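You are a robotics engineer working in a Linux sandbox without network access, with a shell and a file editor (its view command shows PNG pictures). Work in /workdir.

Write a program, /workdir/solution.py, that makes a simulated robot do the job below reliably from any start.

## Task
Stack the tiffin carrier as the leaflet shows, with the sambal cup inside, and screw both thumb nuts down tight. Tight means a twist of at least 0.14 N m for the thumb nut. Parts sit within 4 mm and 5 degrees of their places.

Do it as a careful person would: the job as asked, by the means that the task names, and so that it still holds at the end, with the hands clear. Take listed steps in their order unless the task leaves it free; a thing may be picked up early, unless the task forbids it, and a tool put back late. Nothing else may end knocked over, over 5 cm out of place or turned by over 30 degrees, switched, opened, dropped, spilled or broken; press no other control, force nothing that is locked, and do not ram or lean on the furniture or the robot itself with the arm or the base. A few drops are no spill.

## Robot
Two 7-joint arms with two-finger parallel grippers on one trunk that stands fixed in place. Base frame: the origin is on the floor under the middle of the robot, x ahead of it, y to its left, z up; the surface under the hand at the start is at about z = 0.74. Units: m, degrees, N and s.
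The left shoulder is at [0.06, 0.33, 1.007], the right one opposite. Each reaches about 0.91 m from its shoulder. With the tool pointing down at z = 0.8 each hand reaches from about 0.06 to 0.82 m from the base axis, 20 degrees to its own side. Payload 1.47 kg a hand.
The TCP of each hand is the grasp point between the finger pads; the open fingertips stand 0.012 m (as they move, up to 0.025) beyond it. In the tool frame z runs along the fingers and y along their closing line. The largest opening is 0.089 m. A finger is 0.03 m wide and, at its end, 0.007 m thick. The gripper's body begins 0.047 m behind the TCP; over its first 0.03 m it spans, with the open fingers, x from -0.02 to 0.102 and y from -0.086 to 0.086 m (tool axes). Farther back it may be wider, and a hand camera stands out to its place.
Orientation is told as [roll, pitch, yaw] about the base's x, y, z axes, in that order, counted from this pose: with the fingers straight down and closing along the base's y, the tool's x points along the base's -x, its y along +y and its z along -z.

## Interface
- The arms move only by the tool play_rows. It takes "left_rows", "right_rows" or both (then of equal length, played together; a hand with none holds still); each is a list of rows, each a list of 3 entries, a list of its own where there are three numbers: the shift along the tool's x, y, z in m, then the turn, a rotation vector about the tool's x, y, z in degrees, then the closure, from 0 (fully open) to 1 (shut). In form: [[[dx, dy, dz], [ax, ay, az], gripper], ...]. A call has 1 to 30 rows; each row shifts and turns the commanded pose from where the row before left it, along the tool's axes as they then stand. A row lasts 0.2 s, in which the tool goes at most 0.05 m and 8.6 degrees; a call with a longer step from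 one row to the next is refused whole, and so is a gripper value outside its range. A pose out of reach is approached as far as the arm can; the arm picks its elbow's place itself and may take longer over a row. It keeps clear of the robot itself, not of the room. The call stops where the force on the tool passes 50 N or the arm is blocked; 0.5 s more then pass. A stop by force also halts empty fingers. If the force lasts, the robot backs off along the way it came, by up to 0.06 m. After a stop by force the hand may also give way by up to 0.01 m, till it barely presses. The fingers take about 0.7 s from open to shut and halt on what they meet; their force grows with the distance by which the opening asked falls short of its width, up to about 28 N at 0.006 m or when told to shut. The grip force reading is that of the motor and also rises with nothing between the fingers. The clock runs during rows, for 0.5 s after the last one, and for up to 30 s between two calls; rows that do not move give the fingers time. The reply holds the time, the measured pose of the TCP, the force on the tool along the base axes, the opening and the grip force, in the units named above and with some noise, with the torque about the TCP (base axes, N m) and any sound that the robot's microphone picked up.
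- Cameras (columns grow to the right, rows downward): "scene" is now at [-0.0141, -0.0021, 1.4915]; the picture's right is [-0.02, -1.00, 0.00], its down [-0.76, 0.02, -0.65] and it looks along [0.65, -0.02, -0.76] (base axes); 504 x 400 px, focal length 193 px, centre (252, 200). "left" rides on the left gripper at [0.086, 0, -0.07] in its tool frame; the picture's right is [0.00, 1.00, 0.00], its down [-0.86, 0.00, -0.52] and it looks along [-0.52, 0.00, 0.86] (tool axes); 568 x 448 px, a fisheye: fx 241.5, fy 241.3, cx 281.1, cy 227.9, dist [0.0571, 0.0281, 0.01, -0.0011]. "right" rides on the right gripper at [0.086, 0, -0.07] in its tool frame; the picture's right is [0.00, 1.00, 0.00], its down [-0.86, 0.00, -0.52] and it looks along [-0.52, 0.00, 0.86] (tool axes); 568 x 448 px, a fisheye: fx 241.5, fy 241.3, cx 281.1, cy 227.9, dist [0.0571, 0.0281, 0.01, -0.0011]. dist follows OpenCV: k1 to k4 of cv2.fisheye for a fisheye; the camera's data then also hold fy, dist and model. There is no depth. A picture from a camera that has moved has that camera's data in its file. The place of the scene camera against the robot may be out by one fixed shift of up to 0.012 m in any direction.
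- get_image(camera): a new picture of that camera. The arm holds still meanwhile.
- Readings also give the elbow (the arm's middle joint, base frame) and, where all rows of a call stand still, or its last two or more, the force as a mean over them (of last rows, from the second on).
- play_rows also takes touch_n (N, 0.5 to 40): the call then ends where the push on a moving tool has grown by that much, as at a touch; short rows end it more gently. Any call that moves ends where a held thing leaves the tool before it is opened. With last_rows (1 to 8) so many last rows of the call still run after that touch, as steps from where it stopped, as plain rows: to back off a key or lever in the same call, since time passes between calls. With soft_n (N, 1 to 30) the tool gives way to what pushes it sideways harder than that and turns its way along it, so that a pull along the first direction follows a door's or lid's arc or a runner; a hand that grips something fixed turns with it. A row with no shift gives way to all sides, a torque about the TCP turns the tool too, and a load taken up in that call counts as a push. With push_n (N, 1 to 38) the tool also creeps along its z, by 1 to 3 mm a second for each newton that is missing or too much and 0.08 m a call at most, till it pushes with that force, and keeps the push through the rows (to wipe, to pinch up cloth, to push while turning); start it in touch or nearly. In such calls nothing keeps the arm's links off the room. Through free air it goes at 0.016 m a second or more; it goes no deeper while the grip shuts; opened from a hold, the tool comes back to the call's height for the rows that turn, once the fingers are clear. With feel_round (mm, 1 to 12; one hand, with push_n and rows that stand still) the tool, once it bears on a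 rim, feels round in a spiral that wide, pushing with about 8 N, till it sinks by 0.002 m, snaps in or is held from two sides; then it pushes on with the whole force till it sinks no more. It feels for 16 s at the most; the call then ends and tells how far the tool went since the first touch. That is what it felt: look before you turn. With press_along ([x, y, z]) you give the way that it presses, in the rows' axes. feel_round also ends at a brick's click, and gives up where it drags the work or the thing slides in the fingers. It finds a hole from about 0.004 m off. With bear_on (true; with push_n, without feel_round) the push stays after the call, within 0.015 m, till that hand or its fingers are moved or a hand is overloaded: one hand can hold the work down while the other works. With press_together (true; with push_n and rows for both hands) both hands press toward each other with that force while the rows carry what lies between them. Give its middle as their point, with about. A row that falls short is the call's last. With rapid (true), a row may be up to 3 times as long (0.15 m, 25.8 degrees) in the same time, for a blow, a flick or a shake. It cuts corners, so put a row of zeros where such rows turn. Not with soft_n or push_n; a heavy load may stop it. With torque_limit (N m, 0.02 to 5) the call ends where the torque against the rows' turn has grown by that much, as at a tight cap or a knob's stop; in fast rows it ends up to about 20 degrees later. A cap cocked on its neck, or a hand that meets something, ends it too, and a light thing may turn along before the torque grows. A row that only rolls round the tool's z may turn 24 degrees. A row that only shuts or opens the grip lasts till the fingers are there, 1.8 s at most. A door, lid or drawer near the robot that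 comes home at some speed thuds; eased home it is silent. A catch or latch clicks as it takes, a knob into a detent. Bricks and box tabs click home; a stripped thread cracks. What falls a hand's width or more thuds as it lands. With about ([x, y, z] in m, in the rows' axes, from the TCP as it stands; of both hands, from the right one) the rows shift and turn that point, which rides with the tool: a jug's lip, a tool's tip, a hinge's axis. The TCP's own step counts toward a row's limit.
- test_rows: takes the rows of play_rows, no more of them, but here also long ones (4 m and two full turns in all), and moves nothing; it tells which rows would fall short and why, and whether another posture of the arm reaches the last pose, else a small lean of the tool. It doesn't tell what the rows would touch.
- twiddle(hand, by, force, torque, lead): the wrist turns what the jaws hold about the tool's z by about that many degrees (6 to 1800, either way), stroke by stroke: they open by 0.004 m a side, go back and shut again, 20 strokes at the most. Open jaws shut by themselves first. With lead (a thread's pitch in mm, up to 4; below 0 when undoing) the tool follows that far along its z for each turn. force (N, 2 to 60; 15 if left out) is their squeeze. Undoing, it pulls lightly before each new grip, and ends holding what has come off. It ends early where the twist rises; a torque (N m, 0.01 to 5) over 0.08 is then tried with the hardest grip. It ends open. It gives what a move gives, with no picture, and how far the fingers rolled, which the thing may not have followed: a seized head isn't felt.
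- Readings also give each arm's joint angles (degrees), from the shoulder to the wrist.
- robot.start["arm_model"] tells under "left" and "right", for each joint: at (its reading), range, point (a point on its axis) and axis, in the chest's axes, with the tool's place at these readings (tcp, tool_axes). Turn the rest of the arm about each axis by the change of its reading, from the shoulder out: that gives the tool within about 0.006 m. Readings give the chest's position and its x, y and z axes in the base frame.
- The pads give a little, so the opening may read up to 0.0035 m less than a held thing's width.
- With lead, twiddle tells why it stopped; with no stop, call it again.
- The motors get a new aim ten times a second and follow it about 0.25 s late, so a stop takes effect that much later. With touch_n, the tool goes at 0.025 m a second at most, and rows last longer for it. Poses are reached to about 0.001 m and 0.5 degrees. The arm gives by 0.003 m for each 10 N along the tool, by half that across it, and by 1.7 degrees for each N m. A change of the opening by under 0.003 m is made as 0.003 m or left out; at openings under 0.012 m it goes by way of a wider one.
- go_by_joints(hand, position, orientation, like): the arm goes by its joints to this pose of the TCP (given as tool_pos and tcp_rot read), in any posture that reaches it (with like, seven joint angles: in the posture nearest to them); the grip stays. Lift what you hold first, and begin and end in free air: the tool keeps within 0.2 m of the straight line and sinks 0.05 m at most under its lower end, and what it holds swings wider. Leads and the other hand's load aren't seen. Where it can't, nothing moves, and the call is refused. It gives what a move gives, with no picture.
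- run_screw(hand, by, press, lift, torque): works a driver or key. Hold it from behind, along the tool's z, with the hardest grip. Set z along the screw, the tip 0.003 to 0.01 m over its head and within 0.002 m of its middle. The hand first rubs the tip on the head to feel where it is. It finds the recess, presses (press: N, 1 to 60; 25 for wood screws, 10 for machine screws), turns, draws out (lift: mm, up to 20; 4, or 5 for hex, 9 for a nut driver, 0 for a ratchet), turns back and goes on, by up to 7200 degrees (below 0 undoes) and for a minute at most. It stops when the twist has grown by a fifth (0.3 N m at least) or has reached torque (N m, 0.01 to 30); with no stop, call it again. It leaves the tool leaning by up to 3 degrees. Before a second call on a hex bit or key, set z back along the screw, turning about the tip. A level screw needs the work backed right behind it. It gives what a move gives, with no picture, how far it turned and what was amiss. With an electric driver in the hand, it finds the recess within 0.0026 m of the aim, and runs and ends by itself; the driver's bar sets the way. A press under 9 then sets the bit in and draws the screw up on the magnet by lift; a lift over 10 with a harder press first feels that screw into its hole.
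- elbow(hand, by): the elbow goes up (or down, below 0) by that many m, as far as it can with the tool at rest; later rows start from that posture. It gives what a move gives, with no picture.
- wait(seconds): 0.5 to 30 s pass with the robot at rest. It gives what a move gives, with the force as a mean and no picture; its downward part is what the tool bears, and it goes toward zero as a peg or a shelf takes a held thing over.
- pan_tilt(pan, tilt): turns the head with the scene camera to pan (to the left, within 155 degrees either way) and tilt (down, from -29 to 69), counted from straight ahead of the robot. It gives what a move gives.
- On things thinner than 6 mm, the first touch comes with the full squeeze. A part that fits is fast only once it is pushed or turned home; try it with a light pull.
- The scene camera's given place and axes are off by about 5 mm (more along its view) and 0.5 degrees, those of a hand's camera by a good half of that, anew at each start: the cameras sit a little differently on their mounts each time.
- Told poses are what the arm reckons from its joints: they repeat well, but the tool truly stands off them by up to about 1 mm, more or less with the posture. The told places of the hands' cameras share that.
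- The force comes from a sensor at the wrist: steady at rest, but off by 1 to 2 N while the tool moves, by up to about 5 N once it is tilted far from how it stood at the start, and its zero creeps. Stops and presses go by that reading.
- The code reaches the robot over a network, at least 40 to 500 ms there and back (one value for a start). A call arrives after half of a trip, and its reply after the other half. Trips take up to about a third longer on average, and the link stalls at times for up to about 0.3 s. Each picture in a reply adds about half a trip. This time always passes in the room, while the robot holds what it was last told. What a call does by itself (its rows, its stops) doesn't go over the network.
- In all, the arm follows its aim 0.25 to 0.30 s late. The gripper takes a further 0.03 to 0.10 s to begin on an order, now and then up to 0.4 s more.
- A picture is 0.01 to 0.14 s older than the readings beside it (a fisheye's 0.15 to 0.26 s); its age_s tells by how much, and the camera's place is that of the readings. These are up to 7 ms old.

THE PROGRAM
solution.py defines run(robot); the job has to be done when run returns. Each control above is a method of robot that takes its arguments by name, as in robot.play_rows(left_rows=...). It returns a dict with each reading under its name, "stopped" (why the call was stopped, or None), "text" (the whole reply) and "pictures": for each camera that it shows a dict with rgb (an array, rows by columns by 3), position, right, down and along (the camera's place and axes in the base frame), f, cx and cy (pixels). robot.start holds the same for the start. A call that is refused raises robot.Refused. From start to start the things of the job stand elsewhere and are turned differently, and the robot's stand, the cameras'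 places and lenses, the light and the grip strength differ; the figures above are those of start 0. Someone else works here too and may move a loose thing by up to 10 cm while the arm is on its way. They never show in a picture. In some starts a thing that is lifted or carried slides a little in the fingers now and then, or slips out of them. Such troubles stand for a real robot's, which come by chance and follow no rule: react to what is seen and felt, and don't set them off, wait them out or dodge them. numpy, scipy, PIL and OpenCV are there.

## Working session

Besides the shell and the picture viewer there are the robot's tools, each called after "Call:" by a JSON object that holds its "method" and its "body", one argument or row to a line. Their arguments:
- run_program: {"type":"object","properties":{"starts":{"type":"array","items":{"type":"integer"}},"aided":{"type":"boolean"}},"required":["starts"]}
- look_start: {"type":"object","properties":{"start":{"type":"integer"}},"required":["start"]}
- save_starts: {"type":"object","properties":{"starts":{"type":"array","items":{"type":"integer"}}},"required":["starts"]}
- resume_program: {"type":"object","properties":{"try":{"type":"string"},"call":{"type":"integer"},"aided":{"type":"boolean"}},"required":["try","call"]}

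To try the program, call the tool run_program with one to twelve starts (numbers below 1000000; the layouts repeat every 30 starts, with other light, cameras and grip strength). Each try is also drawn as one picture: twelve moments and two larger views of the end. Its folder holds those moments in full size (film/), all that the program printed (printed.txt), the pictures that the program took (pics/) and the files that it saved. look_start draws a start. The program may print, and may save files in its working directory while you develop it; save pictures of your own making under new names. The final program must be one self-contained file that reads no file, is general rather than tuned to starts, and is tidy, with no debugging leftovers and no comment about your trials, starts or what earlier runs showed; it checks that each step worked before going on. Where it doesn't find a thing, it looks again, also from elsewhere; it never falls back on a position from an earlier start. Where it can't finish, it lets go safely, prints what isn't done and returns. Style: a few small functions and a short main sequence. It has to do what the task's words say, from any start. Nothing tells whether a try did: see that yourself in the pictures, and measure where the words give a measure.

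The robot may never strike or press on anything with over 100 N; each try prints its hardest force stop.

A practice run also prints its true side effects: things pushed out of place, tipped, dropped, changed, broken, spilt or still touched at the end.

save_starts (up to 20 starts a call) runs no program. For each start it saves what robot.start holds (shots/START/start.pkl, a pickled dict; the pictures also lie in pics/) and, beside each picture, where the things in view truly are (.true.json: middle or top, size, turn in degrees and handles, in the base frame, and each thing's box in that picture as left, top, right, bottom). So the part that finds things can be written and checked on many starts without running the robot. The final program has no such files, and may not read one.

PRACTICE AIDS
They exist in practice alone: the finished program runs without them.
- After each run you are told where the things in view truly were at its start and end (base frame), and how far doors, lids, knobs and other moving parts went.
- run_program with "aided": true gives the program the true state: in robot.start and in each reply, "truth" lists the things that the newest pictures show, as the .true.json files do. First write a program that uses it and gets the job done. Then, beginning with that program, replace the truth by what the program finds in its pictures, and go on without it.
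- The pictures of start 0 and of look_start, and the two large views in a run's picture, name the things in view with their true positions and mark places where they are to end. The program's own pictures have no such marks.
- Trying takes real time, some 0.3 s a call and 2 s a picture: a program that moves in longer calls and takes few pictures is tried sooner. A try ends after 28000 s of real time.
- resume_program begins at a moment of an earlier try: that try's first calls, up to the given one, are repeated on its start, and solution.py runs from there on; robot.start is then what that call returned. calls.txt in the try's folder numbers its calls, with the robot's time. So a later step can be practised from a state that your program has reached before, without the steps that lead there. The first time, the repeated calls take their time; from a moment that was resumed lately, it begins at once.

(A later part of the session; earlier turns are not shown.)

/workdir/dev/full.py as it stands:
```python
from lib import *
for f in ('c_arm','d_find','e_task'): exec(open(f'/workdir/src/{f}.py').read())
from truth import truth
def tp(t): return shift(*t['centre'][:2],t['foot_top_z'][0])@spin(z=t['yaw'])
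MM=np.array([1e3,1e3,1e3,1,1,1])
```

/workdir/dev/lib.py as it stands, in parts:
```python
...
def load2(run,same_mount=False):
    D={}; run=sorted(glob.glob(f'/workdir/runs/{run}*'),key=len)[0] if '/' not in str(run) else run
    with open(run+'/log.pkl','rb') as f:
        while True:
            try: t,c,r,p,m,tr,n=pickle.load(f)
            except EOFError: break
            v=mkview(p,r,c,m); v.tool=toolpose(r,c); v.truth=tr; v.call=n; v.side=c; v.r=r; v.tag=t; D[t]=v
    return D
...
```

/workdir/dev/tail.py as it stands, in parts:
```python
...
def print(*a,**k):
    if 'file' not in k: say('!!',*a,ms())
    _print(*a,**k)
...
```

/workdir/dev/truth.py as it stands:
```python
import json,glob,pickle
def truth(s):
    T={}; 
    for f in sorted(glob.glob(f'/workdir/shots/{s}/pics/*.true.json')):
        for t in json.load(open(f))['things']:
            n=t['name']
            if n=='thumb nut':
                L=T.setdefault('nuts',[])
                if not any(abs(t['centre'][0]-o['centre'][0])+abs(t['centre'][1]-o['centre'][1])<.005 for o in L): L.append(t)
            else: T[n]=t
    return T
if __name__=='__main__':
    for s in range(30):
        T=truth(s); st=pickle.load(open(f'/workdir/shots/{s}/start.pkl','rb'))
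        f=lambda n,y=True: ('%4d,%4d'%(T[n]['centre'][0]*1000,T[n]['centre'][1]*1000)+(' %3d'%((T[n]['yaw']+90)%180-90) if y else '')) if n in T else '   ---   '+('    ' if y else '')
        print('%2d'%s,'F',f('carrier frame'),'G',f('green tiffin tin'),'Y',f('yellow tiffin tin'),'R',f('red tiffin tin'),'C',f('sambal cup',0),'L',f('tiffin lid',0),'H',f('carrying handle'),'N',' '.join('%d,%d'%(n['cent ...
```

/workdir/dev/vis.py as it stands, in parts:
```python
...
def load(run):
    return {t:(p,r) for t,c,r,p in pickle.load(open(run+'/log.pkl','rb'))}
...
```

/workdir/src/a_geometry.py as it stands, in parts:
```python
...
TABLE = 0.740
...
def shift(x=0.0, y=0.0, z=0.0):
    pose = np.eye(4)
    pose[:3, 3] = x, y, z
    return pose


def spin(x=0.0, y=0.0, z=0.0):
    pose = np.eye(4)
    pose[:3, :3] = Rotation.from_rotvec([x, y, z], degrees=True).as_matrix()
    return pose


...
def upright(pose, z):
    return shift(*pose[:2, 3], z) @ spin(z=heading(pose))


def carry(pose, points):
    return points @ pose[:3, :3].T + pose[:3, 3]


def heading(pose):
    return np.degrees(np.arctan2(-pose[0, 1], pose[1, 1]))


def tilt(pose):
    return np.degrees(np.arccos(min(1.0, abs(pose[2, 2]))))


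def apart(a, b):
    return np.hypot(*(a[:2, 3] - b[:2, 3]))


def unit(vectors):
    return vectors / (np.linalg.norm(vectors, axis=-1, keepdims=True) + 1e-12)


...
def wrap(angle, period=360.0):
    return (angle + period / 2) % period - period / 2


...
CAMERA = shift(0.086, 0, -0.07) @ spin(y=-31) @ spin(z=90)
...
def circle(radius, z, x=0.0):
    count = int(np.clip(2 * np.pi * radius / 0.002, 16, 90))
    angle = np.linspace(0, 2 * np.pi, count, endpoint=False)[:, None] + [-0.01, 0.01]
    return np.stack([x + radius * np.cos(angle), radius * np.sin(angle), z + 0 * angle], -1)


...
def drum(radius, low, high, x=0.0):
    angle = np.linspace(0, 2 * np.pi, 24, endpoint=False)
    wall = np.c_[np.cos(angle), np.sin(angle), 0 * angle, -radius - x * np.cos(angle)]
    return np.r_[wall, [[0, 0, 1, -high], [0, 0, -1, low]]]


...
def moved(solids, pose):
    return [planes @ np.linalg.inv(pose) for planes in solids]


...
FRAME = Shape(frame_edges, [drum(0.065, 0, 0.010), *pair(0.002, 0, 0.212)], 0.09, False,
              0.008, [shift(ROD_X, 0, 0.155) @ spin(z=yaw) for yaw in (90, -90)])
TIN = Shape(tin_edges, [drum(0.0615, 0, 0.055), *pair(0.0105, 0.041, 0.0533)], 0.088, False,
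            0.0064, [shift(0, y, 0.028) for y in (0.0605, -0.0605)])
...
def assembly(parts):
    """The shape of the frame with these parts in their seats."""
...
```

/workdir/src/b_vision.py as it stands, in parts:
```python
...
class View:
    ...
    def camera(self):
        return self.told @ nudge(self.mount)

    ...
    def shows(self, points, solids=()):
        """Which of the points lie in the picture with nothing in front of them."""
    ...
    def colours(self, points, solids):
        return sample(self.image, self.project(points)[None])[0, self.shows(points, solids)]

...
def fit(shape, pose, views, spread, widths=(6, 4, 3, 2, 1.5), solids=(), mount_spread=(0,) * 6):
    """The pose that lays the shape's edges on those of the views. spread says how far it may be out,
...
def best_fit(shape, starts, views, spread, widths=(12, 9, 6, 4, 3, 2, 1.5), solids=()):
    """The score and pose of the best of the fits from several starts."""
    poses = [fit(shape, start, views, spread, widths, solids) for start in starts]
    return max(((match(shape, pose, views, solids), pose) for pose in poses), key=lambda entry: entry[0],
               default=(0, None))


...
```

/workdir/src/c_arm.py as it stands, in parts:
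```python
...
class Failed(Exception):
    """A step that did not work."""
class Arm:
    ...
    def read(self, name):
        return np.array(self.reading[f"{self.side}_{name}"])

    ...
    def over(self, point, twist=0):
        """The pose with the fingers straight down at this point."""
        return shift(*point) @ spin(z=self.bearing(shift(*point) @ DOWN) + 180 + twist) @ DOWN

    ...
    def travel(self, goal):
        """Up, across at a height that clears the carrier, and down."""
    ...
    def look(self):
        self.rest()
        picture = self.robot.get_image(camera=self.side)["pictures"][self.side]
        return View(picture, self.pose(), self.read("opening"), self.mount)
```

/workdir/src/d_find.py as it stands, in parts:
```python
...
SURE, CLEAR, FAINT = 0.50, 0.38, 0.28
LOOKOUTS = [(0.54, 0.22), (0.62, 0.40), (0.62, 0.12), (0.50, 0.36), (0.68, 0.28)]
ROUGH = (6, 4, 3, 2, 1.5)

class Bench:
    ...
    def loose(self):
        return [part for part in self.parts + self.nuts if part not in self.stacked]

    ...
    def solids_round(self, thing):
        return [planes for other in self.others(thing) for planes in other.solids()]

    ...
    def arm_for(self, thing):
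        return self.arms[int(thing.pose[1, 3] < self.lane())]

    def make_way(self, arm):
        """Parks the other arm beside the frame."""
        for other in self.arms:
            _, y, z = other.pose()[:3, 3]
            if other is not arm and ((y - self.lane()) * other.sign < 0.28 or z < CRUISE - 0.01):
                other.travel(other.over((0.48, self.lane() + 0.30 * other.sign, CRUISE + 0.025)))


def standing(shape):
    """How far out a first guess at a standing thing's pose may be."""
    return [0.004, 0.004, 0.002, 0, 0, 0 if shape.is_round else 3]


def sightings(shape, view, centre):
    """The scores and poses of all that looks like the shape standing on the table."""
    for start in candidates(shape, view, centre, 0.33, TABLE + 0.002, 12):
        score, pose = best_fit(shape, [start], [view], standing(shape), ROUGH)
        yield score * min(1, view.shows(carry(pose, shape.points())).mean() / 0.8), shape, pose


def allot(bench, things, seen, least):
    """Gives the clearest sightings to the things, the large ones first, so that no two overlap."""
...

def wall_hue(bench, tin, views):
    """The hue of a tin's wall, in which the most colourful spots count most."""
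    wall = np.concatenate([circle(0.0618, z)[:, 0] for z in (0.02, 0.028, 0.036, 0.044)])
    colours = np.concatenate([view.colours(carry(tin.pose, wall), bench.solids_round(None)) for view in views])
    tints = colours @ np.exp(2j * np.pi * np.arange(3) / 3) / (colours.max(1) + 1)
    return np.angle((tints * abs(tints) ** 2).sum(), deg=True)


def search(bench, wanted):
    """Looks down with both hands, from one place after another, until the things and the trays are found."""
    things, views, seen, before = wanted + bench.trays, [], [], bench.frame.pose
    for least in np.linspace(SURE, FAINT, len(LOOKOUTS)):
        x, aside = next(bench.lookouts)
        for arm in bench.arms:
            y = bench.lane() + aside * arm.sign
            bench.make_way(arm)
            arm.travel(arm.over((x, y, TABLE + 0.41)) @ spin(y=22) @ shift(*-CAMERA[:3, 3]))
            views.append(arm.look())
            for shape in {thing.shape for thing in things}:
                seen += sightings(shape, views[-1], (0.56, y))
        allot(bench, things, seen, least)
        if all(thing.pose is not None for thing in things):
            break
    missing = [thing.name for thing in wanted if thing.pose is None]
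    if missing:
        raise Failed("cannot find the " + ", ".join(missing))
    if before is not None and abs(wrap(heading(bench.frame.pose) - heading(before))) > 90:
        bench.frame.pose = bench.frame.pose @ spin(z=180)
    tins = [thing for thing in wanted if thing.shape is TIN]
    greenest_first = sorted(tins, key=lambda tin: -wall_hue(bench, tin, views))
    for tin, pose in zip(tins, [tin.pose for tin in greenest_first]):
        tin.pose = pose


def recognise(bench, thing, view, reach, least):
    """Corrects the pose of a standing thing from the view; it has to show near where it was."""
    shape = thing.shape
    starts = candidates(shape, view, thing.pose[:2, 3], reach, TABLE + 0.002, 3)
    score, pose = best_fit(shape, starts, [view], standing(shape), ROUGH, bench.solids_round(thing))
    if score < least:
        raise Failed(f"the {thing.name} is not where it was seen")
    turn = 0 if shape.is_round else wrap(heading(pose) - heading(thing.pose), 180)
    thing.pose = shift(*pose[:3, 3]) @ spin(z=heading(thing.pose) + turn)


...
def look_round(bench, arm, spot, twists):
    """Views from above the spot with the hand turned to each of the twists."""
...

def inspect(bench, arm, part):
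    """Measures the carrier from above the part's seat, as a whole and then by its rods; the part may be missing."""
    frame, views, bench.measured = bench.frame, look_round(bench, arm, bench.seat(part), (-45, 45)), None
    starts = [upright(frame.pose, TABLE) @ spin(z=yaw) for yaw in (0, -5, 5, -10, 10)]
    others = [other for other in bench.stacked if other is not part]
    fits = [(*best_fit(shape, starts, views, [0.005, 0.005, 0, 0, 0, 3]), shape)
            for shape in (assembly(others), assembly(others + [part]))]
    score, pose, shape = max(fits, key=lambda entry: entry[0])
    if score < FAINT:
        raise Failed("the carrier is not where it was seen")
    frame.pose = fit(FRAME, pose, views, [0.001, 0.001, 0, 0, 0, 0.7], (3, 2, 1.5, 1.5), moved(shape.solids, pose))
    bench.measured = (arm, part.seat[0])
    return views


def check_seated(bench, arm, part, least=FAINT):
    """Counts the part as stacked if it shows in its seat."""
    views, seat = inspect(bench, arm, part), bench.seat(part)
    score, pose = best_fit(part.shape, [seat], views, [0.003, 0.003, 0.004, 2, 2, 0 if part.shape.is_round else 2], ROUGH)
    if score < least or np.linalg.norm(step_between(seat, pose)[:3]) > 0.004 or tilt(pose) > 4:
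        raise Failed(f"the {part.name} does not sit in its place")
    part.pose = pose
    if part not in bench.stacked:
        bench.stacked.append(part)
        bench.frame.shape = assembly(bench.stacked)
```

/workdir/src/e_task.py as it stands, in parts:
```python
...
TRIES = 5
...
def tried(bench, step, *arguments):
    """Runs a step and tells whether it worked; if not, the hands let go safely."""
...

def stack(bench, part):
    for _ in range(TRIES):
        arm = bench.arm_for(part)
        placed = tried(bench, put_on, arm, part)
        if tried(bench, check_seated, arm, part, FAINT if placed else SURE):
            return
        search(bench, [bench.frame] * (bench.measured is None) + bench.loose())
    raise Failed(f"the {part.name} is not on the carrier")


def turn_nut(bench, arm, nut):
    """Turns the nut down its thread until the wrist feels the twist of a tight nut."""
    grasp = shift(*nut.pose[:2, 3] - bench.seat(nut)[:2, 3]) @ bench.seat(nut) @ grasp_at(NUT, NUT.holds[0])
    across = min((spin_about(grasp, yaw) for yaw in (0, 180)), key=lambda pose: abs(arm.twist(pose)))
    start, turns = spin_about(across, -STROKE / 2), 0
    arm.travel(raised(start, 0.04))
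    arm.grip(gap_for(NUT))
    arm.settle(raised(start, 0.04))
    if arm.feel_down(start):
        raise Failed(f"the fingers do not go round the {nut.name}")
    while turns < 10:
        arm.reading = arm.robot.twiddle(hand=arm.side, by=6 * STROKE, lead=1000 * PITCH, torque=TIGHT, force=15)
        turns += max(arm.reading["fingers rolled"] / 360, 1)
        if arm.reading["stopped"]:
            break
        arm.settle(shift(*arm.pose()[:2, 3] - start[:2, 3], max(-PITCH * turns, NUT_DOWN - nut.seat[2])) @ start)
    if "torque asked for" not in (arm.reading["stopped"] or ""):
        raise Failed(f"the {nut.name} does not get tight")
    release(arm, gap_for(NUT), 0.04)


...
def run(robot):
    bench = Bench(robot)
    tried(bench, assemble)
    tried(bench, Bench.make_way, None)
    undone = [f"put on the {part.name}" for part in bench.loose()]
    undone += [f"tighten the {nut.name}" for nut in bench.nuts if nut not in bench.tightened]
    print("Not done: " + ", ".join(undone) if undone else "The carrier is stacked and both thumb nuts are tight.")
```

View /workdir/view/a.png

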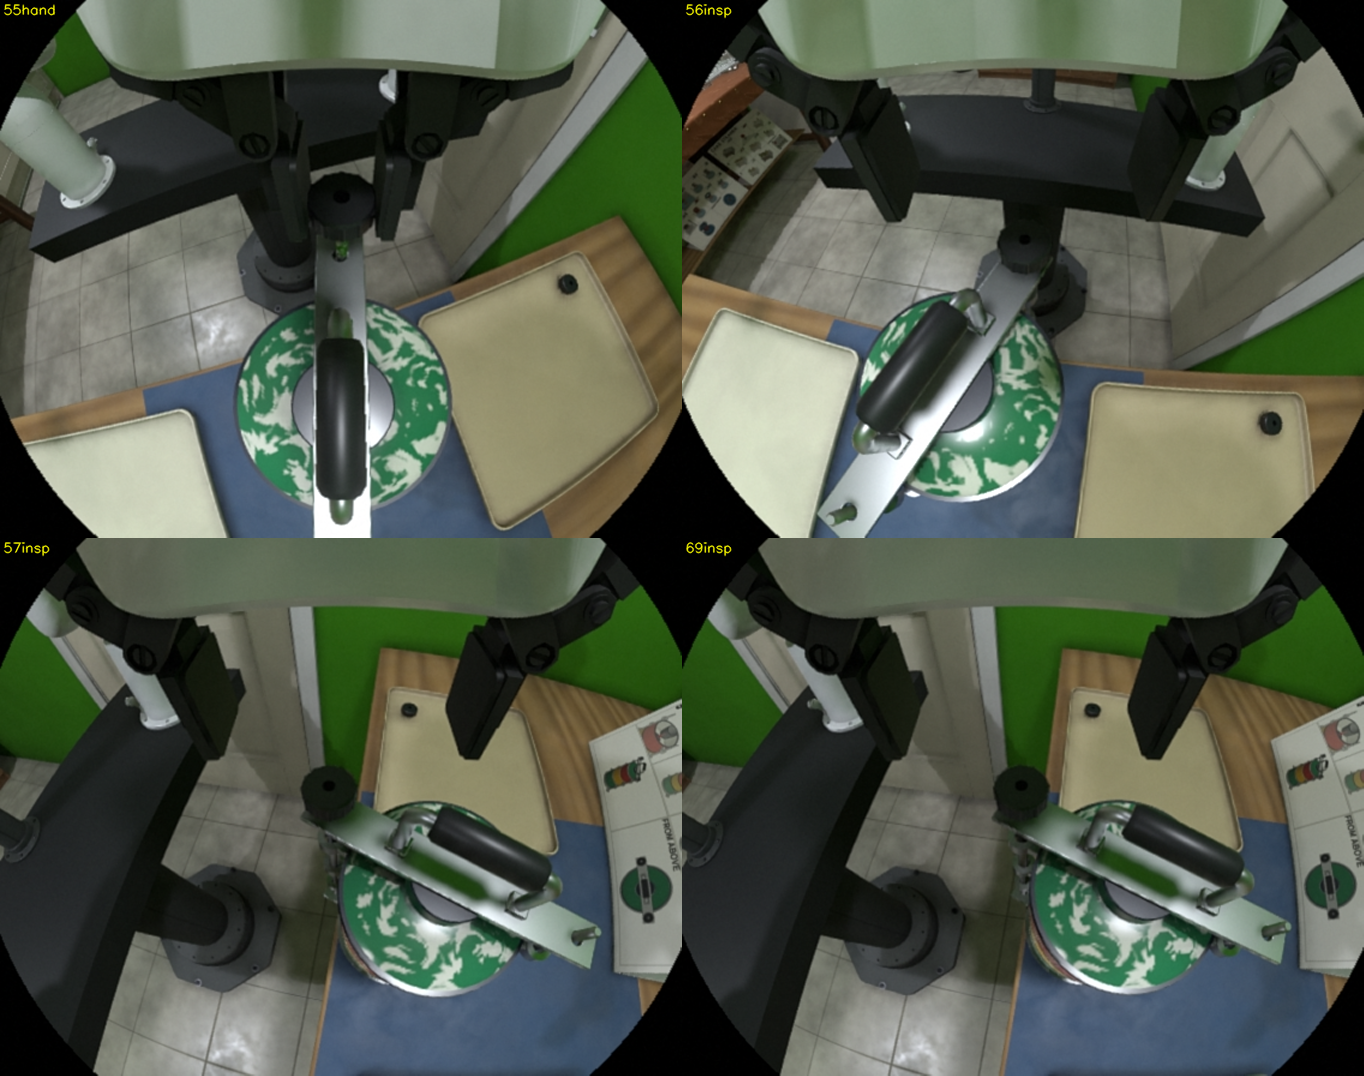

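```bash
cd /workdir && for r in runs/01[4-6]* runs/027*; do grep -B1 -A1 feel_round $r/trace.txt | grep -A1 feel_round | sed -E "s/J=.*\] e=\[[^]]*\]//; s/'press_along': \[[^]]*\]//; s/(left|right) joints allow[^|]*//" | cut -c1-330 | sed "s/^/$(basename $r) /"; done | grep -v -- '--$'
```

```text
014_start12 311 play_rows l n=5 {'push_n': 6, 'feel_round': 4, } t=489.9 p=[0.6229, 0.0291, 0.973] r=[0.2, -0.8, -156.0] F=[0.6, -1.1, 0.1] T=[0.02, 0.13, 0.0] o=0.0273 g=27.7  stopped in row 5 (left hand): it sank and bears again, or is held from two sides; the commanded pose is now the measured one
014_start12       | | the left tool went since the first touch: [-0.0025, 0.0003, -0.0097] | stopped in row 5 (left hand): it sank and bears again, or is held from two sides; the commanded pose is now the measured one
014_start17 415 play_rows l n=5 {'push_n': 6, 'feel_round': 4, } t=897.0 p=[0.6383, 0.0753, 0.979] r=[0.2, -0.1, -149.1] F=[-0.2, -0.1, -0.4] T=[-0.06, 0.02, -0.02] o=0.0276 g=27.9  stopped in row 5 (left hand): it sank and bears again, or is held from two sides; the commanded pose is now the measured one
014_start17       | | the left tool went since the first touch: [-0.0011, 0.0005, -0.0083] | stopped in row 5 (left hand): it sank and bears again, or is held from two sides; the commanded pose is now the measured one
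014_start2 316 play_rows l n=5 {'push_n': 6, 'feel_round': 4, } t=475.4 p=[0.5341, -0.0197, 0.9725] r=[-0.3, -0.6, -163.7] F=[-0.9, -1.3, 0.7] T=[0.03, -0.06, 0.01] o=0.0272 g=27.3  stopped in row 5 (left hand): it sank and bears again, or is held from two sides; the commanded pose is now the measured one
014_start2       | | the left tool went since the first touch: [-0.0015, 0.0, -0.0086] | stopped in row 5 (left hand): it sank and bears again, or is held from two sides; the commanded pose is now the measured one
015_start33 327 play_rows l n=5 {'push_n': 6, 'feel_round': 4, } t=561.7 p=[0.6428, 0.0285, 0.9732] r=[0.1, -0.2, -169.4] F=[-0.4, 1.3, 0.3] T=[-0.14, 0.02, -0.02] o=0.028 g=22.4  stopped in row 5 (left hand): it sank and bears again, or is held from two sides; the commanded pose is now the measured one
015_start33       | | the left tool went since the first touch: [-0.0004, 0.0, -0.0081] | stopped in row 5 (left hand): it sank and bears again, or is held from two sides; the commanded pose is now the measured one
015_start54 487 play_rows l n=5 {'push_n': 6, 'feel_round': 4, } t=895.2 p=[0.5859, -0.0147, 0.9739] r=[0.3, -0.9, 130.0] F=[-0.5, -0.2, 0.3] T=[0.12, -0.11, -0.02] o=0.0276 g=27.3  stopped in row 5 (left hand): it sank and bears again, or is held from two sides; the commanded pose is now the measured one
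015_start54       | | the left tool went since the first touch: [-0.0001, 0.0005, -0.0081] | stopped in row 5 (left hand): it sank and bears again, or is held from two sides; the commanded pose is now the measured one
016_start33 431 play_rows l n=5 {'push_n': 6, 'feel_round': 4, } t=891.5 p=[0.5296, -0.0687, 0.973] r=[-0.2, 0.2, -166.7] F=[0.3, 0.5, 1.2] T=[-0.2, 0.05, -0.03] o=0.0272 g=22.7  stopped in row 5 (left hand): it sank and bears again, or is held from two sides; the commanded pose is now the measured one
016_start33       | | the left tool went since the first touch: [-0.001, 0.0001, -0.0085] | stopped in row 5 (left hand): it sank and bears again, or is held from two sides; the commanded pose is now the measured one
027_start200 349 play_rows l n=5 {'push_n': 6, 'feel_round': 4, } t=639.8 p=[0.4895, 0.1172, 0.9726] r=[0.0, 0.4, 148.2] F=[0.2, 0.8, -0.3] T=[-0.07, 0.04, 0.01] o=0.0279 g=27.6  stopped in row 5 (left hand): it sank and bears again, or is held from two sides; the commanded pose is now the measured one
027_start200       | | the left tool went since the first touch: [-0.0028, 0.0016, -0.0065] | stopped in row 5 (left hand): it sank and bears again, or is held from two sides; the commanded pose is now the measured one
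027_start209 315 play_rows l n=5 {'push_n': 6, 'feel_round': 4, } t=589.3 p=[0.4423, 0.0451, 0.9722] r=[0.5, 8.2, 160.1] F=[4.5, -2.3, 5.5] T=[0.11, -0.09, -0.01] o=0.0281 g=27.5  
027_start209       | | the left tool went since the first touch: [-0.0109, 0.0001, -0.0006]
027_start209 393 play_rows l n=5 {'push_n': 6, 'feel_round': 4, } t=883.3 p=[0.4507, 0.0392, 0.9893] r=[-0.3, -0.1, 128.2] F=[2.5, -0.3, 5.6] T=[0.1, -0.11, 0.01] o=0.0281 g=28.1  
027_start209       | | the left tool went since the first touch: [-0.0011, -0.0005, -0.0001]
027_start209 404 play_rows l n=5 {'push_n': 6, 'feel_round': 4, } t=912.6 p=[0.4501, 0.0391, 0.9893] r=[-0.1, -0.8, 128.6] F=[2.3, -1.3, 4.7] T=[0.14, -0.06, 0.01] o=0.0281 g=27.8  
027_start209       | | the left tool went since the first touch: [-0.0012, -0.0006, -0.0001]
027_start209 414 play_rows l n=5 {'push_n': 6, 'feel_round': 4, } t=940.9 p=[0.4502, 0.0398, 0.9892] r=[0.0, -1.4, 127.5] F=[-1.0, -1.2, 6.3] T=[0.04, 0.01, 0.02] o=0.0281 g=28.4  
027_start209       | | the left tool went since the first touch: [-0.0011, -0.0001, -0.0001]
027_start217 385 play_rows l n=5 {'push_n': 6, 'feel_round': 4, } t=740.1 p=[0.5635, -0.0692, 0.9717] r=[0.1, -0.6, 87.0] F=[-0.3, -0.8, 0.2] T=[-0.08, -0.01, -0.02] o=0.0281 g=28.0  stopped in row 5 (left hand): it sank and bears again, or is held from two sides; the commanded pose is now the measured one
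027_start217       | | the left tool went since the first touch: [-0.0013, -0.0007, -0.0089] | stopped in row 5 (left hand): it sank and bears again, or is held from two sides; the commanded pose is now the measured one
027_start219 316 play_rows l n=5 {'push_n': 6, 'feel_round': 4, } t=508.4 p=[0.6435, 0.0814, 0.9731] r=[0.1, -1.3, -147.5] F=[0.2, 0.6, 0.3] T=[-0.02, 0.01, 0.0] o=0.0279 g=27.6  stopped in row 5 (left hand): it sank and bears again, or is held from two sides; the commanded pose is now the measured one
027_start219       | | the left tool went since the first touch: [0.0006, 0.0007, -0.0085] | stopped in row 5 (left hand): it sank and bears again, or is held from two sides; the commanded pose is now the measured one
027_start219 388 play_rows l n=5 {'push_n': 6, 'feel_round': 4, } t=762.6 p=[0.5668, -0.0608, 0.9732] r=[0.4, -0.6, 91.3] F=[-0.6, -0.3, 1.6] T=[-0.06, 0.02, 0.03] o=0.0279 g=27.9  stopped in row 5 (left hand): it sank and bears again, or is held from two sides; the commanded pose is now the measured one
027_start219       | | the left tool went since the first touch: [-0.0002, -0.0012, -0.0083] | stopped in row 5 (left hand): it sank and bears again, or is held from two sides; the commanded pose is now the measured one
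027_start224 374 play_rows l n=5 {'push_n': 6, 'feel_round': 4, } t=728.2 p=[0.6432, 0.0348, 0.9729] r=[-0.1, -0.6, -158.8] F=[0.6, 0.5, 0.4] T=[-0.05, -0.02, 0.01] o=0.0272 g=28.0  stopped in row 5 (left hand): it sank and bears again, or is held from two sides; the commanded pose is now the measured one
027_start224       | | the left tool went since the first touch: [0.0003, 0.0004, -0.0081] | stopped in row 5 (left hand): it sank and bears again, or is held from two sides; the commanded pose is now the measured one
```

```bash
cd /workdir && for a in "210 255 262" "211 253 260"; do set -- $a; awk -v a=$2 -v b=$3 '/^[0-9]/{p=($1>=a&&$1<=b)} p' runs/027_start$1/trace.txt | sed -E "s/J=.*\] e=\[[^]]*\]//; s/(left|right) joints allow[^|]*//; s/\{'hand.*\}//" | grep -vE '^ +\| *$' | cut -c1-250; grep -E "took (handle|lid)|found (handle|lid)|see (handle|lid)" runs/027_start$1/dev.txt | cut -c1-120; done; grep -A3 "do not close" -B4 runs/027_start215/dev.txt | cut -c1-150;  grep "found sambal" runs/027_start215/dev.txt
```

```text
255 play_rows r n=1 {} t=441.0 p=[0.5075, -0.3476, 0.7945] r=[-0.2, -0.1, 95.1] F=[-0.1, 0.0, 0.0] T=[-0.03, -0.04, 0.0] o=0.0167 g=27.8  
256 play_rows r n=1 {} t=442.0 p=[0.5069, -0.3474, 0.8236] r=[-0.1, -0.1, 95.2] F=[-0.5, 0.0, -0.1] T=[-0.03, -0.08, -0.01] o=0.0167 g=27.9  
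257 wait r n=0 {'seconds': 0.5} t=443.2 p=[0.5074, -0.3474, 0.8248] r=[-0.2, -0.1, 95.1] F=[-0.4, -0.6, -1.1] T=[0.05, -0.06, -0.01] o=0.0167 g=27.9  
258 get_image {'camera': 'right'}
259 play_rows r n=6 {} t=445.9 p=[0.5065, -0.3476, 0.9838] r=[-0.2, -0.1, 95.1] F=[-0.3, -0.1, -0.5] T=[-0.03, -0.05, -0.02] o=0.0 g=17.1  stopped in row 5 (right hand): the held thing left the tool; the commanded pose is now the measured one
      | | heard: thud | stopped in row 5 (right hand): the held thing left the tool; the commanded pose is now the measured one
260 play_rows r n=1 {} t=447.0 p=[0.5066, -0.3476, 0.9838] r=[-0.2, -0.1, 95.2] F=[-0.6, -0.1, -0.1] T=[-0.02, -0.1, -0.02] o=0.03 g=0.0  
261 play_rows r n=4 {} t=448.6 p=[0.5066, -0.3475, 1.0438] r=[-0.3, -0.1, 95.1] F=[-0.3, 0.0, -0.2] T=[-0.04, -0.06, -0.01] o=0.03 g=0.1  
262 play_rows r n=1 {} t=450.0 p=[0.5066, -0.3475, 1.0437] r=[-0.2, -0.1, 95.2] F=[-0.3, 0.2, -0.1] T=[-0.06, -0.06, -0.01] o=0.0887 g=0.1  
#8  found lid (668.2 -276.2 743.2 y-0.0 t0.0) err(2.2 2.8 -0.8 y0.0)
#8  found handle (510.5 -346.4 741.4 y95.2 t0.0) err(3.5 1.6 -2.6 y0.2)
#210  see lid 38take (666.5 -278.6 744.0 y4.7 t0.0) err(0.5 0.4 0.0 y0.0) [0.7]
#214  see lid 39take (666.9 -278.6 744.0 y4.7 t0.0) err(0.9 0.4 0.0 y0.0) [0.7]
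#220  took lid right (0.0 -0.0 43.5 y180.0 t0.0) 0.05
#245  see handle 44take (507.3 -348.3 744.0 y94.7 t0.0) err(0.3 -0.3 0.0 y-0.3) [0.75]
#249  see handle 45take (507.1 -347.5 744.0 y94.8 t0.0) err(0.1 0.5 0.0 y-0.2) [0.83]
#255  took handle right (-0.0 0.0 51.0 y-0.0 t0.0) 0.0167
#283  found handle (499.8 -351.1 740.8 y91.7 t0.0) err(-0.2 -2.1 -3.2 y-0.3)
#286  see handle 53take (500.2 -349.7 744.0 y91.6 t0.0) err(0.2 -0.7 0.0 y-0.4) [0.73]
#290  see handle 54take (500.1 -349.1 744.0 y91.6 t0.0) err(0.1 -0.1 0.0 y-0.4) [0.8]
#296  took handle right (-0.0 0.0 51.0 y-0.0 t0.0) 0.0163
253 play_rows r n=1 {} t=485.4 p=[0.6486, -0.2765, 0.7872] r=[-0.2, 0.0, -176.1] F=[-0.1, 0.1, -0.1] T=[-0.01, -0.02, 0.0] o=0.0501 g=25.3  
254 play_rows r n=1 {} t=486.6 p=[0.6483, -0.2763, 0.8173] r=[-0.1, 0.0, -176.0] F=[-0.2, -0.1, -0.7] T=[0.01, -0.04, 0.01] o=0.0501 g=25.0  
255 wait r n=0 {'seconds': 0.5} t=487.8 p=[0.6482, -0.2764, 0.817] r=[-0.2, 0.0, -176.1] F=[-0.2, 0.1, -1.1] T=[-0.02, -0.04, 0.0] o=0.0501 g=24.7  
256 get_image {'camera': 'right'}
257 play_rows r n=6 {} t=490.5 p=[0.6485, -0.2763, 0.9668] r=[-0.2, 0.4, -176.1] F=[-0.5, 0.1, 0.1] T=[-0.01, -0.06, 0.0] o=0.0 g=20.6  stopped in row 5 (right hand): the held thing left the tool; the commanded pose is now the measured one
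      | | stopped in row 5 (right hand): the held thing left the tool; the commanded pose is now the measured one
258 play_rows r n=1 {} t=491.7 p=[0.6484, -0.2764, 0.9669] r=[-0.2, 0.2, -176.1] F=[-0.4, 0.1, -0.1] T=[-0.01, -0.06, 0.01] o=0.03 g=0.0  
259 play_rows r n=3 {} t=493.1 p=[0.6483, -0.2764, 1.0263] r=[-0.2, 0.2, -176.1] F=[0.0, 0.0, -0.3] T=[-0.01, -0.01, 0.0] o=0.03 g=0.1  
260 play_rows r n=1 {} t=494.6 p=[0.6483, -0.2764, 1.0266] r=[-0.2, 0.2, -176.1] F=[-0.4, 0.0, -0.2] T=[0.0, -0.07, 0.0] o=0.0888 g=0.0  
#8  found lid (649.5 -275.7 744.7 y-0.0 t0.0) err(1.5 1.3 0.7 y0.0)
#8  found handle (503.9 -342.6 742.4 y94.5 t0.0) err(0.9 0.4 -1.6 y0.5)
#82  found lid (647.7 -276.1 743.7 y-0.0 t0.0) err(-0.3 0.9 -0.3 y0.0)
#82  found handle (501.1 -343.5 741.0 y94.0 t0.0) err(-1.9 -0.5 -3.0 y0.0)
#243  see lid 46take (648.0 -276.6 744.0 y4.1 t0.0) err(-0.0 0.4 0.0 y0.0) [0.69]
#247  see lid 47take (648.6 -276.6 744.0 y4.1 t0.0) err(0.6 0.4 0.0 y0.0) [0.73]
#253  took lid right (0.0 -0.0 43.5 y180.0 t0.0) 0.0501
#274  found lid (646.1 -276.6 743.9 y-0.0 t0.0) err(1.1 -0.6 -0.1 y0.0)
#274  found handle (503.1 -341.8 740.3 y94.0 t0.0) err(0.1 1.2 -3.7 y-0.0)
#277  see lid 53take (645.8 -276.1 744.0 y4.1 t0.0) err(0.8 -0.1 0.0 y0.0) [0.68]
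#281  see lid 54take (645.9 -276.1 744.0 y4.1 t0.0) err(0.9 -0.1 0.0 y0.0) [0.71]
#287  took lid right (0.0 -0.0 43.5 y180.0 t0.0) 0.0501
#313  see handle 59take (502.0 -343.2 744.0 y93.8 t0.0) err(-1.0 -0.2 0.0 y-0.2) [0.74]
#317  see handle 60take (502.6 -342.3 744.0 y94.0 t0.0) err(-0.4 0.7 0.0 y0.0) [0.83]
#323  took handle right (-0.0 0.0 51.0 y-0.0 t0.0) 0.0168
#169  inspect 29insp left (599.1 14.1 740.0 y54.2 t0.0) err(1.1 0.1 0.0 y-0.8) [0.28, 0.59]
#169 seated red tin [-0.2 -0.6 -1.4  0.4  0.1  0.3] [0.67] t 304.7
#172  see sambal cup 30take (539.4 272.6 744.0 y0.6 t0.0) err(1.4 -0.4 0.0 y0.0) [0.61]
#176  see sambal cup 31take (539.9 272.8 744.0 y0.7 t0.0) err(1.9 -0.2 0.0 y0.0) [0.75]
#181 !! Trouble: the fingers do not close on the sambal cup []
#192  inspect 33insp left (598.9 13.8 740.0 y54.2 t0.0) err(0.9 -0.2 0.0 y-0.8) [0.58, 0.58]
#192 !! Trouble: the sambal cup does not sit in its place [0.16]
#198  found frame (598.9 13.8 740.0 y54.2 t0.0) err(0.9 -0.2 0.0 y-0.8)
#8  found sambal cup (545.2 275.1 741.3 y-0.0 t0.0) err(7.2 2.1 -2.7 y0.0)
#198  found sambal cup (583.1 311.4 741.8 y-0.0 t0.0) err(1.1 1.4 -2.2 y0.0)
```

```bash
cd /workdir/dev && cat > t30.py <<'E'
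from full import *
from multiprocessing import Pool
def job(run):
    D=list(load2(run).values()); out=[]; rng=np.random.default_rng(0)
    for v in D:
        if not v.truth or not v.tag.endswith(('search','take')): continue
        tins=[t for t in v.truth if t['name'].endswith('tin') and t['foot_top_z'][0]<.76]
        solids=[p for t in tins for p in moved(TIN.solids,tp(t))]
        for t in tins:
            s,pose=best_fit(TIN,[tp(t)],[v],standing(TIN),ROUGH)
            if s<.3: pose=tp(t)@shift(*rng.normal(0,.004,3))
            ring=np.concatenate([circle(0.0618, z)[:, 0] for z in (0.02, 0.028, 0.036, 0.044)])
            pts=carry(pose,ring); facing=(unit(ring*[1,1,0])@pose[:3,:3].T*unit(v.camera()[:3,3]-pts)).sum(1)
            sol=[p for o in tins for p in moved(TIN.solids,pose if o is t else tp(o))]
            r=[run.split('/')[-1],v.tag,t['name'][:3]]
            for lim in (0,.2,.3):
                if (facing>lim).sum()==0: r+=[(0,0,0)]; continue
                c=v.colours(pts[facing>lim],sol); ti=c@np.exp(2j*np.pi*np.arange(3)/3)/(c.max(1)+1) if len(c) else np.zeros(1)
                z=(ti*abs(ti)**2).sum(); r.append((len(c),round(abs(z),1),round(np.angle(z,deg=True))))
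            out.append(r)
    return out
if __name__=='__main__':
    O=sum(Pool(2).map(job,sorted(sum([glob.glob(f'/workdir/runs/{a}*') for a in sys.argv[1:]],[]))),[])
    pickle.dump(O,open('hue.pkl','wb'))
E
python3 t30.py 015 016 027; python3 - <<'E'
import pickle,numpy as np
O=pickle.load(open('hue.pkl','rb'))
for k,lim in ((3,0),(4,.2),(5,.3)):
  print('facing',lim)
  for lo,hi in ((0,.01),(.01,1),(1,2),(2,4),(4,8),(8,16),(16,999)):
    o=[]
    for c in ('red','yel','gre'):
        h=[r[k][2] for r in O if r[2]==c and lo<=r[k][1]<hi and 'start43' not in r[0]]
        o.append('%s n=%d %s'%(c,len(h),(min(h),max(h)) if h else ''))
    print('  ',lo,hi,o)
print([r[1:3]+[r[4]] for r in O if r[0]=='027_start43' and r[4][1]>0][:30])
print([r[1:3]+[r[4]] for r in O if r[0]=='027_start202'][:22])
E
```

```text
facing 0
   0 0.01 ['red n=42 (0, 0)', 'yel n=104 (0, 77)', 'gre n=115 (0, 148)']
   0.01 1 ['red n=9 (25, 53)', 'yel n=9 (34, 61)', 'gre n=95 (53, 170)']
   1 2 ['red n=23 (24, 44)', 'yel n=3 (36, 52)', 'gre n=66 (38, 159)']
   2 4 ['red n=49 (23, 38)', 'yel n=20 (37, 57)', 'gre n=128 (44, 153)']
   4 8 ['red n=77 (9, 39)', 'yel n=47 (37, 63)', 'gre n=199 (73, 163)']
   8 16 ['red n=102 (8, 31)', 'yel n=74 (38, 62)', 'gre n=30 (112, 158)']
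   16 999 ['red n=14 (16, 20)', 'yel n=15 (37, 57)', 'gre n=0 ']
facing 0.2
   0 0.01 ['red n=95 (0, 0)', 'yel n=136 (0, 52)', 'gre n=158 (0, 148)']
   0.01 1 ['red n=4 (18, 38)', 'yel n=3 (34, 51)', 'gre n=81 (62, 165)']
   1 2 ['red n=13 (22, 35)', 'yel n=3 (41, 50)', 'gre n=48 (61, 157)']
   2 4 ['red n=49 (20, 36)', 'yel n=12 (37, 53)', 'gre n=132 (57, 157)']
   4 8 ['red n=49 (8, 31)', 'yel n=48 (37, 64)', 'gre n=188 (79, 156)']
   8 16 ['red n=95 (7, 30)', 'yel n=64 (38, 62)', 'gre n=26 (123, 150)']
   16 999 ['red n=11 (14, 18)', 'yel n=6 (37, 54)', 'gre n=0 ']
facing 0.3
   0 0.01 ['red n=137 (0, 34)', 'yel n=150 (0, 51)', 'gre n=192 (0, 148)']
   0.01 1 ['red n=16 (16, 32)', 'yel n=19 (34, 54)', 'gre n=63 (68, 163)']
   1 2 ['red n=9 (16, 33)', 'yel n=4 (40, 50)', 'gre n=39 (79, 155)']
   2 4 ['red n=13 (24, 31)', 'yel n=12 (37, 65)', 'gre n=145 (65, 155)']
   4 8 ['red n=52 (7, 30)', 'yel n=21 (37, 45)', 'gre n=171 (90, 155)']
   8 16 ['red n=83 (6, 28)', 'yel n=65 (37, 62)', 'gre n=23 (122, 150)']
   16 999 ['red n=6 (13, 17)', 'yel n=1 (37, 37)', 'gre n=0 ']
[['0search', 'yel', (71, np.float64(1.5), 60)], ['0search', 'red', (57, np.float64(1.6), 45)], ['1search', 'gre', (74, np.float64(0.5), 90)], ['1search', 'yel', (7, np.float64(0.5), 43)], ['1search', 'red', (108, np.float64(8.7), 20)], ['2search', 'red', (83, np.float64(4.8), 38)], ['3search', 'red', (110, np.float64(5.6), 31)], ['4search', 'gre', (108, np.float64(1.1), 118)], ['4search', 'yel', (84, np.float64(2.0), 60)], ['5search', 'gre', (88, np.float64(0.9), 95)], ['5search', 'yel', (106, np.float64(13.5), 45)], ['5search', 'red', (100, np.float64(6.7), 16)], ['6take', 'gre', (108, np.float64(1.4), 117)], ['6take', 'yel', (92, np.float64(6.4), 52)], ['7take', 'gre', (87, np.float64(1.2), 121)], ['7take',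 'yel', (96, np.float64(7.2), 53)], ['7take', 'red', (22, np.float64(0.2), 51)], ['14take', 'red', (101, np.float64(10.4), 15)], ['15take', 'gre', (43, np.float64(0.6), 79)], ['22take', 'gre', (96, np.float64(3.2), 136)], ['22take', 'red', (88, np.float64(5.1), 33)], ['23take', 'gre', (73, np.float64(2.6), 132)], ['23take', 'yel', (47, np.float64(3.0), 56)], ['23take', 'red', (78, np.float64(8.3), 18)], ['28take', 'gre', (76, np.float64(1.5), 130)], ['29take', 'gre', (41, np.float64(1.4), 131)], ['29take', 'red', (42, np.float64(0.9), 39)], ['34search', 'gre', (93, np.float64(3.7), 124)], ['35search', 'gre', (85, np.float64(2.7), 133)], ['36search', 'gre', (84, np.float64(3.4), 124)]]
[['0search', 'gre', (106, np.float64(2.2), 110)], ['0search', 'yel', (76, np.float64(6.8), 42)], ['0search', 'red', (7, np.float64(0.1), 30)], ['1search', 'gre', (48, np.float64(0.4), 63)], ['1search', 'yel', (0, np.float64(0.0), 0)], ['1search', 'red', (108, np.float64(15.4), 18)], ['2take', 'gre', (38, np.float64(0.6), 88)], ['2take', 'yel', (0, np.float64(0.0), 0)], ['2take', 'red', (24, np.float64(1.9), 22)], ['3take', 'gre', (8, np.float64(0.1), 83)], ['3take', 'yel', (0, np.float64(0.0), 0)], ['3take', 'red', (48, np.float64(3.9), 23)], ['10take', 'gre', (0, 0, 0)], ['10take', 'yel', (0, np.float64(0.0), 0)], ['10take', 'red', (0, np.float64(0.0), 0)], ['11take', 'gre', (42, np.float64(0.9), 64)], ['11take', 'yel', (0, np.float64(0.0), 0)], ['11take', 'red', (0, np.float64(0.0), 0)], ['14search', 'gre', (0, np.float64(0.0), 0)], ['14search', 'yel', (0, 0, 0)], ['14search', 'red', (73, np.float64(6.4), 30)], ['15search', 'gre', (0, 0, 0)]]
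```

```bash
cd /workdir && python3 - <<'E'
p='src/d_find.py'; s=open(p).read()
a=s.index("def wall_hue"); b=s.index("def recognise")
s=s[:a]+'''def wall_hue(bench, tin, views):
    """The hue of a tin's wall, in which the most colourful spots count most; nan if too little of it shows."""
    wall = np.concatenate([circle(0.0618, z)[:, 0] for z in (0.02, 0.028, 0.036, 0.044)])
    solids = bench.solids_round(None) + moved([drum(0.066, 0.052, 0.058)], tin.pose)
    colours = np.concatenate([view.colours(carry(tin.pose, wall), solids) for view in views])
    tints = colours @ np.exp(2j * np.pi * np.arange(3) / 3) / (colours.max(1) + 1)
    return np.angle((tints * abs(tints) ** 2).sum(), deg=True) if len(tints) >= 100 else np.nan


def sort_tins(bench, tins, views):
    """Deals the tins' poses out by colour, from green to red; unless the colours differ clearly, none is found."""
    hues = np.array([np.nan if tin.pose is None else wall_hue(bench, tin, views) for tin in tins])
    distinct = np.isfinite(hues).all() and (np.diff(np.sort(hues)) > 10).all()
    for tin, pose in zip(tins, [tins[index].pose for index in np.argsort(-hues)]):
        tin.pose = pose if distinct else None


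def search(bench, wanted):
    """Looks down with both hands, from one place after another, until the things and the trays are found."""
    things, views, seen = wanted + bench.trays, [], []
    lane, before = bench.lane(), [thing.pose for thing in wanted]
    for least in np.linspace(SURE, FAINT, len(LOOKOUTS)):
        x, aside = next(bench.lookouts)
        for arm in bench.arms:
            y = bench.lane() + aside * arm.sign
            bench.make_way(arm)
            arm.travel(arm.over((x, y, TABLE + 0.41)) @ spin(y=22) @ shift(*-CAMERA[:3, 3]))
            views.append(arm.look())
            for shape in {thing.shape for thing in things}:
                seen += sightings(shape, views[-1], (0.56, y))
        allot(bench, things, seen, least)
        sort_tins(bench, [thing for thing in wanted if thing.shape is TIN], views)
        if all(thing.pose is not None for thing in things):
            break


'''+s[b:]
open(p,'w').write(s)
E
```

```text
(no output)
```

```bash
cd /workdir && python3 - <<'E'
p='src/d_find.py'; s=open(p).read()
a=s.index("def search"); b=s.index("def recognise")
s=s[:a]+'''def search(bench, wanted):
    """Looks down with both hands, from one place after another, until the things and the trays are found."""
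    things, views, seen, frame = wanted + bench.trays, [], [], bench.frame
    before = {thing: thing.pose for thing in things + [frame]}
    for least in np.linspace(SURE, FAINT, len(LOOKOUTS)):
        x, aside = next(bench.lookouts)
        for arm in bench.arms:
            y = bench.lane() + aside * arm.sign
            bench.make_way(arm)
            arm.travel(arm.over((x, y, TABLE + 0.41)) @ spin(y=22) @ shift(*-CAMERA[:3, 3]))
            views.append(arm.look())
            for shape in {thing.shape for thing in things}:
                seen += sightings(shape, views[-1], (0.56, y))
        allot(bench, things, seen, least)
        sort_tins(bench, [thing for thing in wanted if thing.shape is TIN], views)
        missing = [thing for thing in things if thing.pose is None]
        for thing in missing:
            thing.pose = before[thing]
        if before[frame] is not None and abs(wrap(heading(frame.pose) - heading(before[frame]))) > 90:
            frame.pose = frame.pose @ spin(z=180)
        if not missing:
            break
    if set(missing) & set(wanted):
        raise Failed("cannot find the " + ", ".join(thing.name for thing in missing))


'''+s[b:]
a=s.index("def inspect"); 
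s=s[:a]+'''def inspect(bench, arm, part):
    """Measures the carrier from above the part's seat, as a whole and then by its rods; the part may be missing."""
    frame, others, bench.measured = bench.frame, [other for other in bench.stacked if other is not part], None
    for lost in (False, True):
        if lost:
            search(bench, [frame])
        views = look_round(bench, arm, bench.seat(part), (-45, 45))
        starts = [upright(frame.pose, TABLE) @ spin(z=yaw) for yaw in (0, -5, 5, -10, 10)]
        fits = [(*best_fit(shape, starts, views, [0.005, 0.005, 0, 0, 0, 3]), shape)
                for shape in (assembly(others), assembly(others + [part]))]
        score, pose, shape = max(fits, key=lambda entry: entry[0])
        if score > FAINT:
            frame.pose = fit(FRAME, pose, views, [0.001, 0.001, 0, 0, 0, 0.7], FINE, moved(shape.solids, pose))
            bench.measured = (arm, part.seat[0])
            return views
    raise Failed("the carrier is not where it was seen")


def check_seated(bench, arm, part, least=FAINT):
    """Counts the part as stacked if it shows in its seat."""
    views, seat = inspect(bench, arm, part), bench.seat(part)
    spread = [0.003, 0.003, 0.004, 2, 2, 0 if part.shape.is_round else 2]
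    score, pose = best_fit(part.shape, [seat], views, spread, ROUGH)
    if score < least or apart(pose, seat) > 0.004 or not -0.007 < (pose - seat)[2, 3] < 0.004 or tilt(pose) > 4:
        raise Failed(f"the {part.name} does not sit in its place")
    part.pose = pose
    if part not in bench.stacked:
        bench.stacked.append(part)
        bench.frame.shape = assembly(bench.stacked)
'''
s=s.replace("ROUGH = (6, 4, 3, 2, 1.5)","ROUGH, FINE = (6, 4, 3, 2, 1.5), (3, 2, 1.5, 1.5)")
open(p,'w').write(s)
p='src/e_task.py'; s=open(p).read()
a=s.index("def stack("); b=s.index("def turn_nut")
s=s[:a]+'''def shows_seated(bench, arm, part):
    """Whether the part shows in its seat, to this hand's camera or else to the other's."""
    return any(tried(bench, check_seated, eye, part) for eye in sorted(bench.arms, key=lambda other: other is not arm))


def stack(bench, part):
    for _ in range(TRIES):
        arm = bench.arm_for(part)
        placed = tried(bench, put_on, arm, part)
        if shows_seated(bench, arm, part) if placed else tried(bench, check_seated, arm, part, SURE):
            return
        tried(bench, search, bench.loose())
    raise Failed(f"the {part.name} is not on the carrier")


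'''+s[b:]
open(p,'w').write(s)
E
sed -n '/^def turn_nut/,/^def ease/p' src/e_task.py
```

```text
def turn_nut(bench, arm, nut):
    """Turns the nut down its thread until the wrist feels the twist of a tight nut."""
    grasp = shift(*nut.pose[:2, 3] - bench.seat(nut)[:2, 3]) @ bench.seat(nut) @ grasp_at(NUT, NUT.holds[0])
    across = min((spin_about(grasp, yaw) for yaw in (0, 180)), key=lambda pose: abs(arm.twist(pose)))
    start, turns = spin_about(across, -STROKE / 2), 0
    arm.travel(raised(start, 0.04))
    arm.grip(gap_for(NUT))
    arm.settle(raised(start, 0.04))
    if arm.feel_down(start):
        raise Failed(f"the fingers do not go round the {nut.name}")
    while turns < 10:
        arm.reading = arm.robot.twiddle(hand=arm.side, by=6 * STROKE, lead=1000 * PITCH, torque=TIGHT, force=15)
        turns += max(arm.reading["fingers rolled"] / 360, 1)
        if arm.reading["stopped"]:
            break
        arm.settle(shift(*arm.pose()[:2, 3] - start[:2, 3], max(-PITCH * turns, NUT_DOWN - nut.seat[2])) @ start)
    if "torque asked for" not in (arm.reading["stopped"] or ""):
        raise Failed(f"the {nut.name} does not get tight")
    release(arm, gap_for(NUT), 0.04)


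def screw_down(bench, nut):
    arm = max(bench.arms, key=lambda arm: arm.slack(nut.pose @ DOWN) + 0.05 * (arm in bench.measured))
    if arm not in bench.measured:
        check_seated(bench, arm, nut)
    for _ in range(3):
        tight = tried(bench, turn_nut, arm, nut)
        nut.seat[2] = NUT_DOWN
        if tried(bench, check_seated, arm, nut) and tight:
            return bench.tightened.append(nut)
    raise Failed(f"the {nut.name} is not screwed down")


def ease(bench, pose):
```

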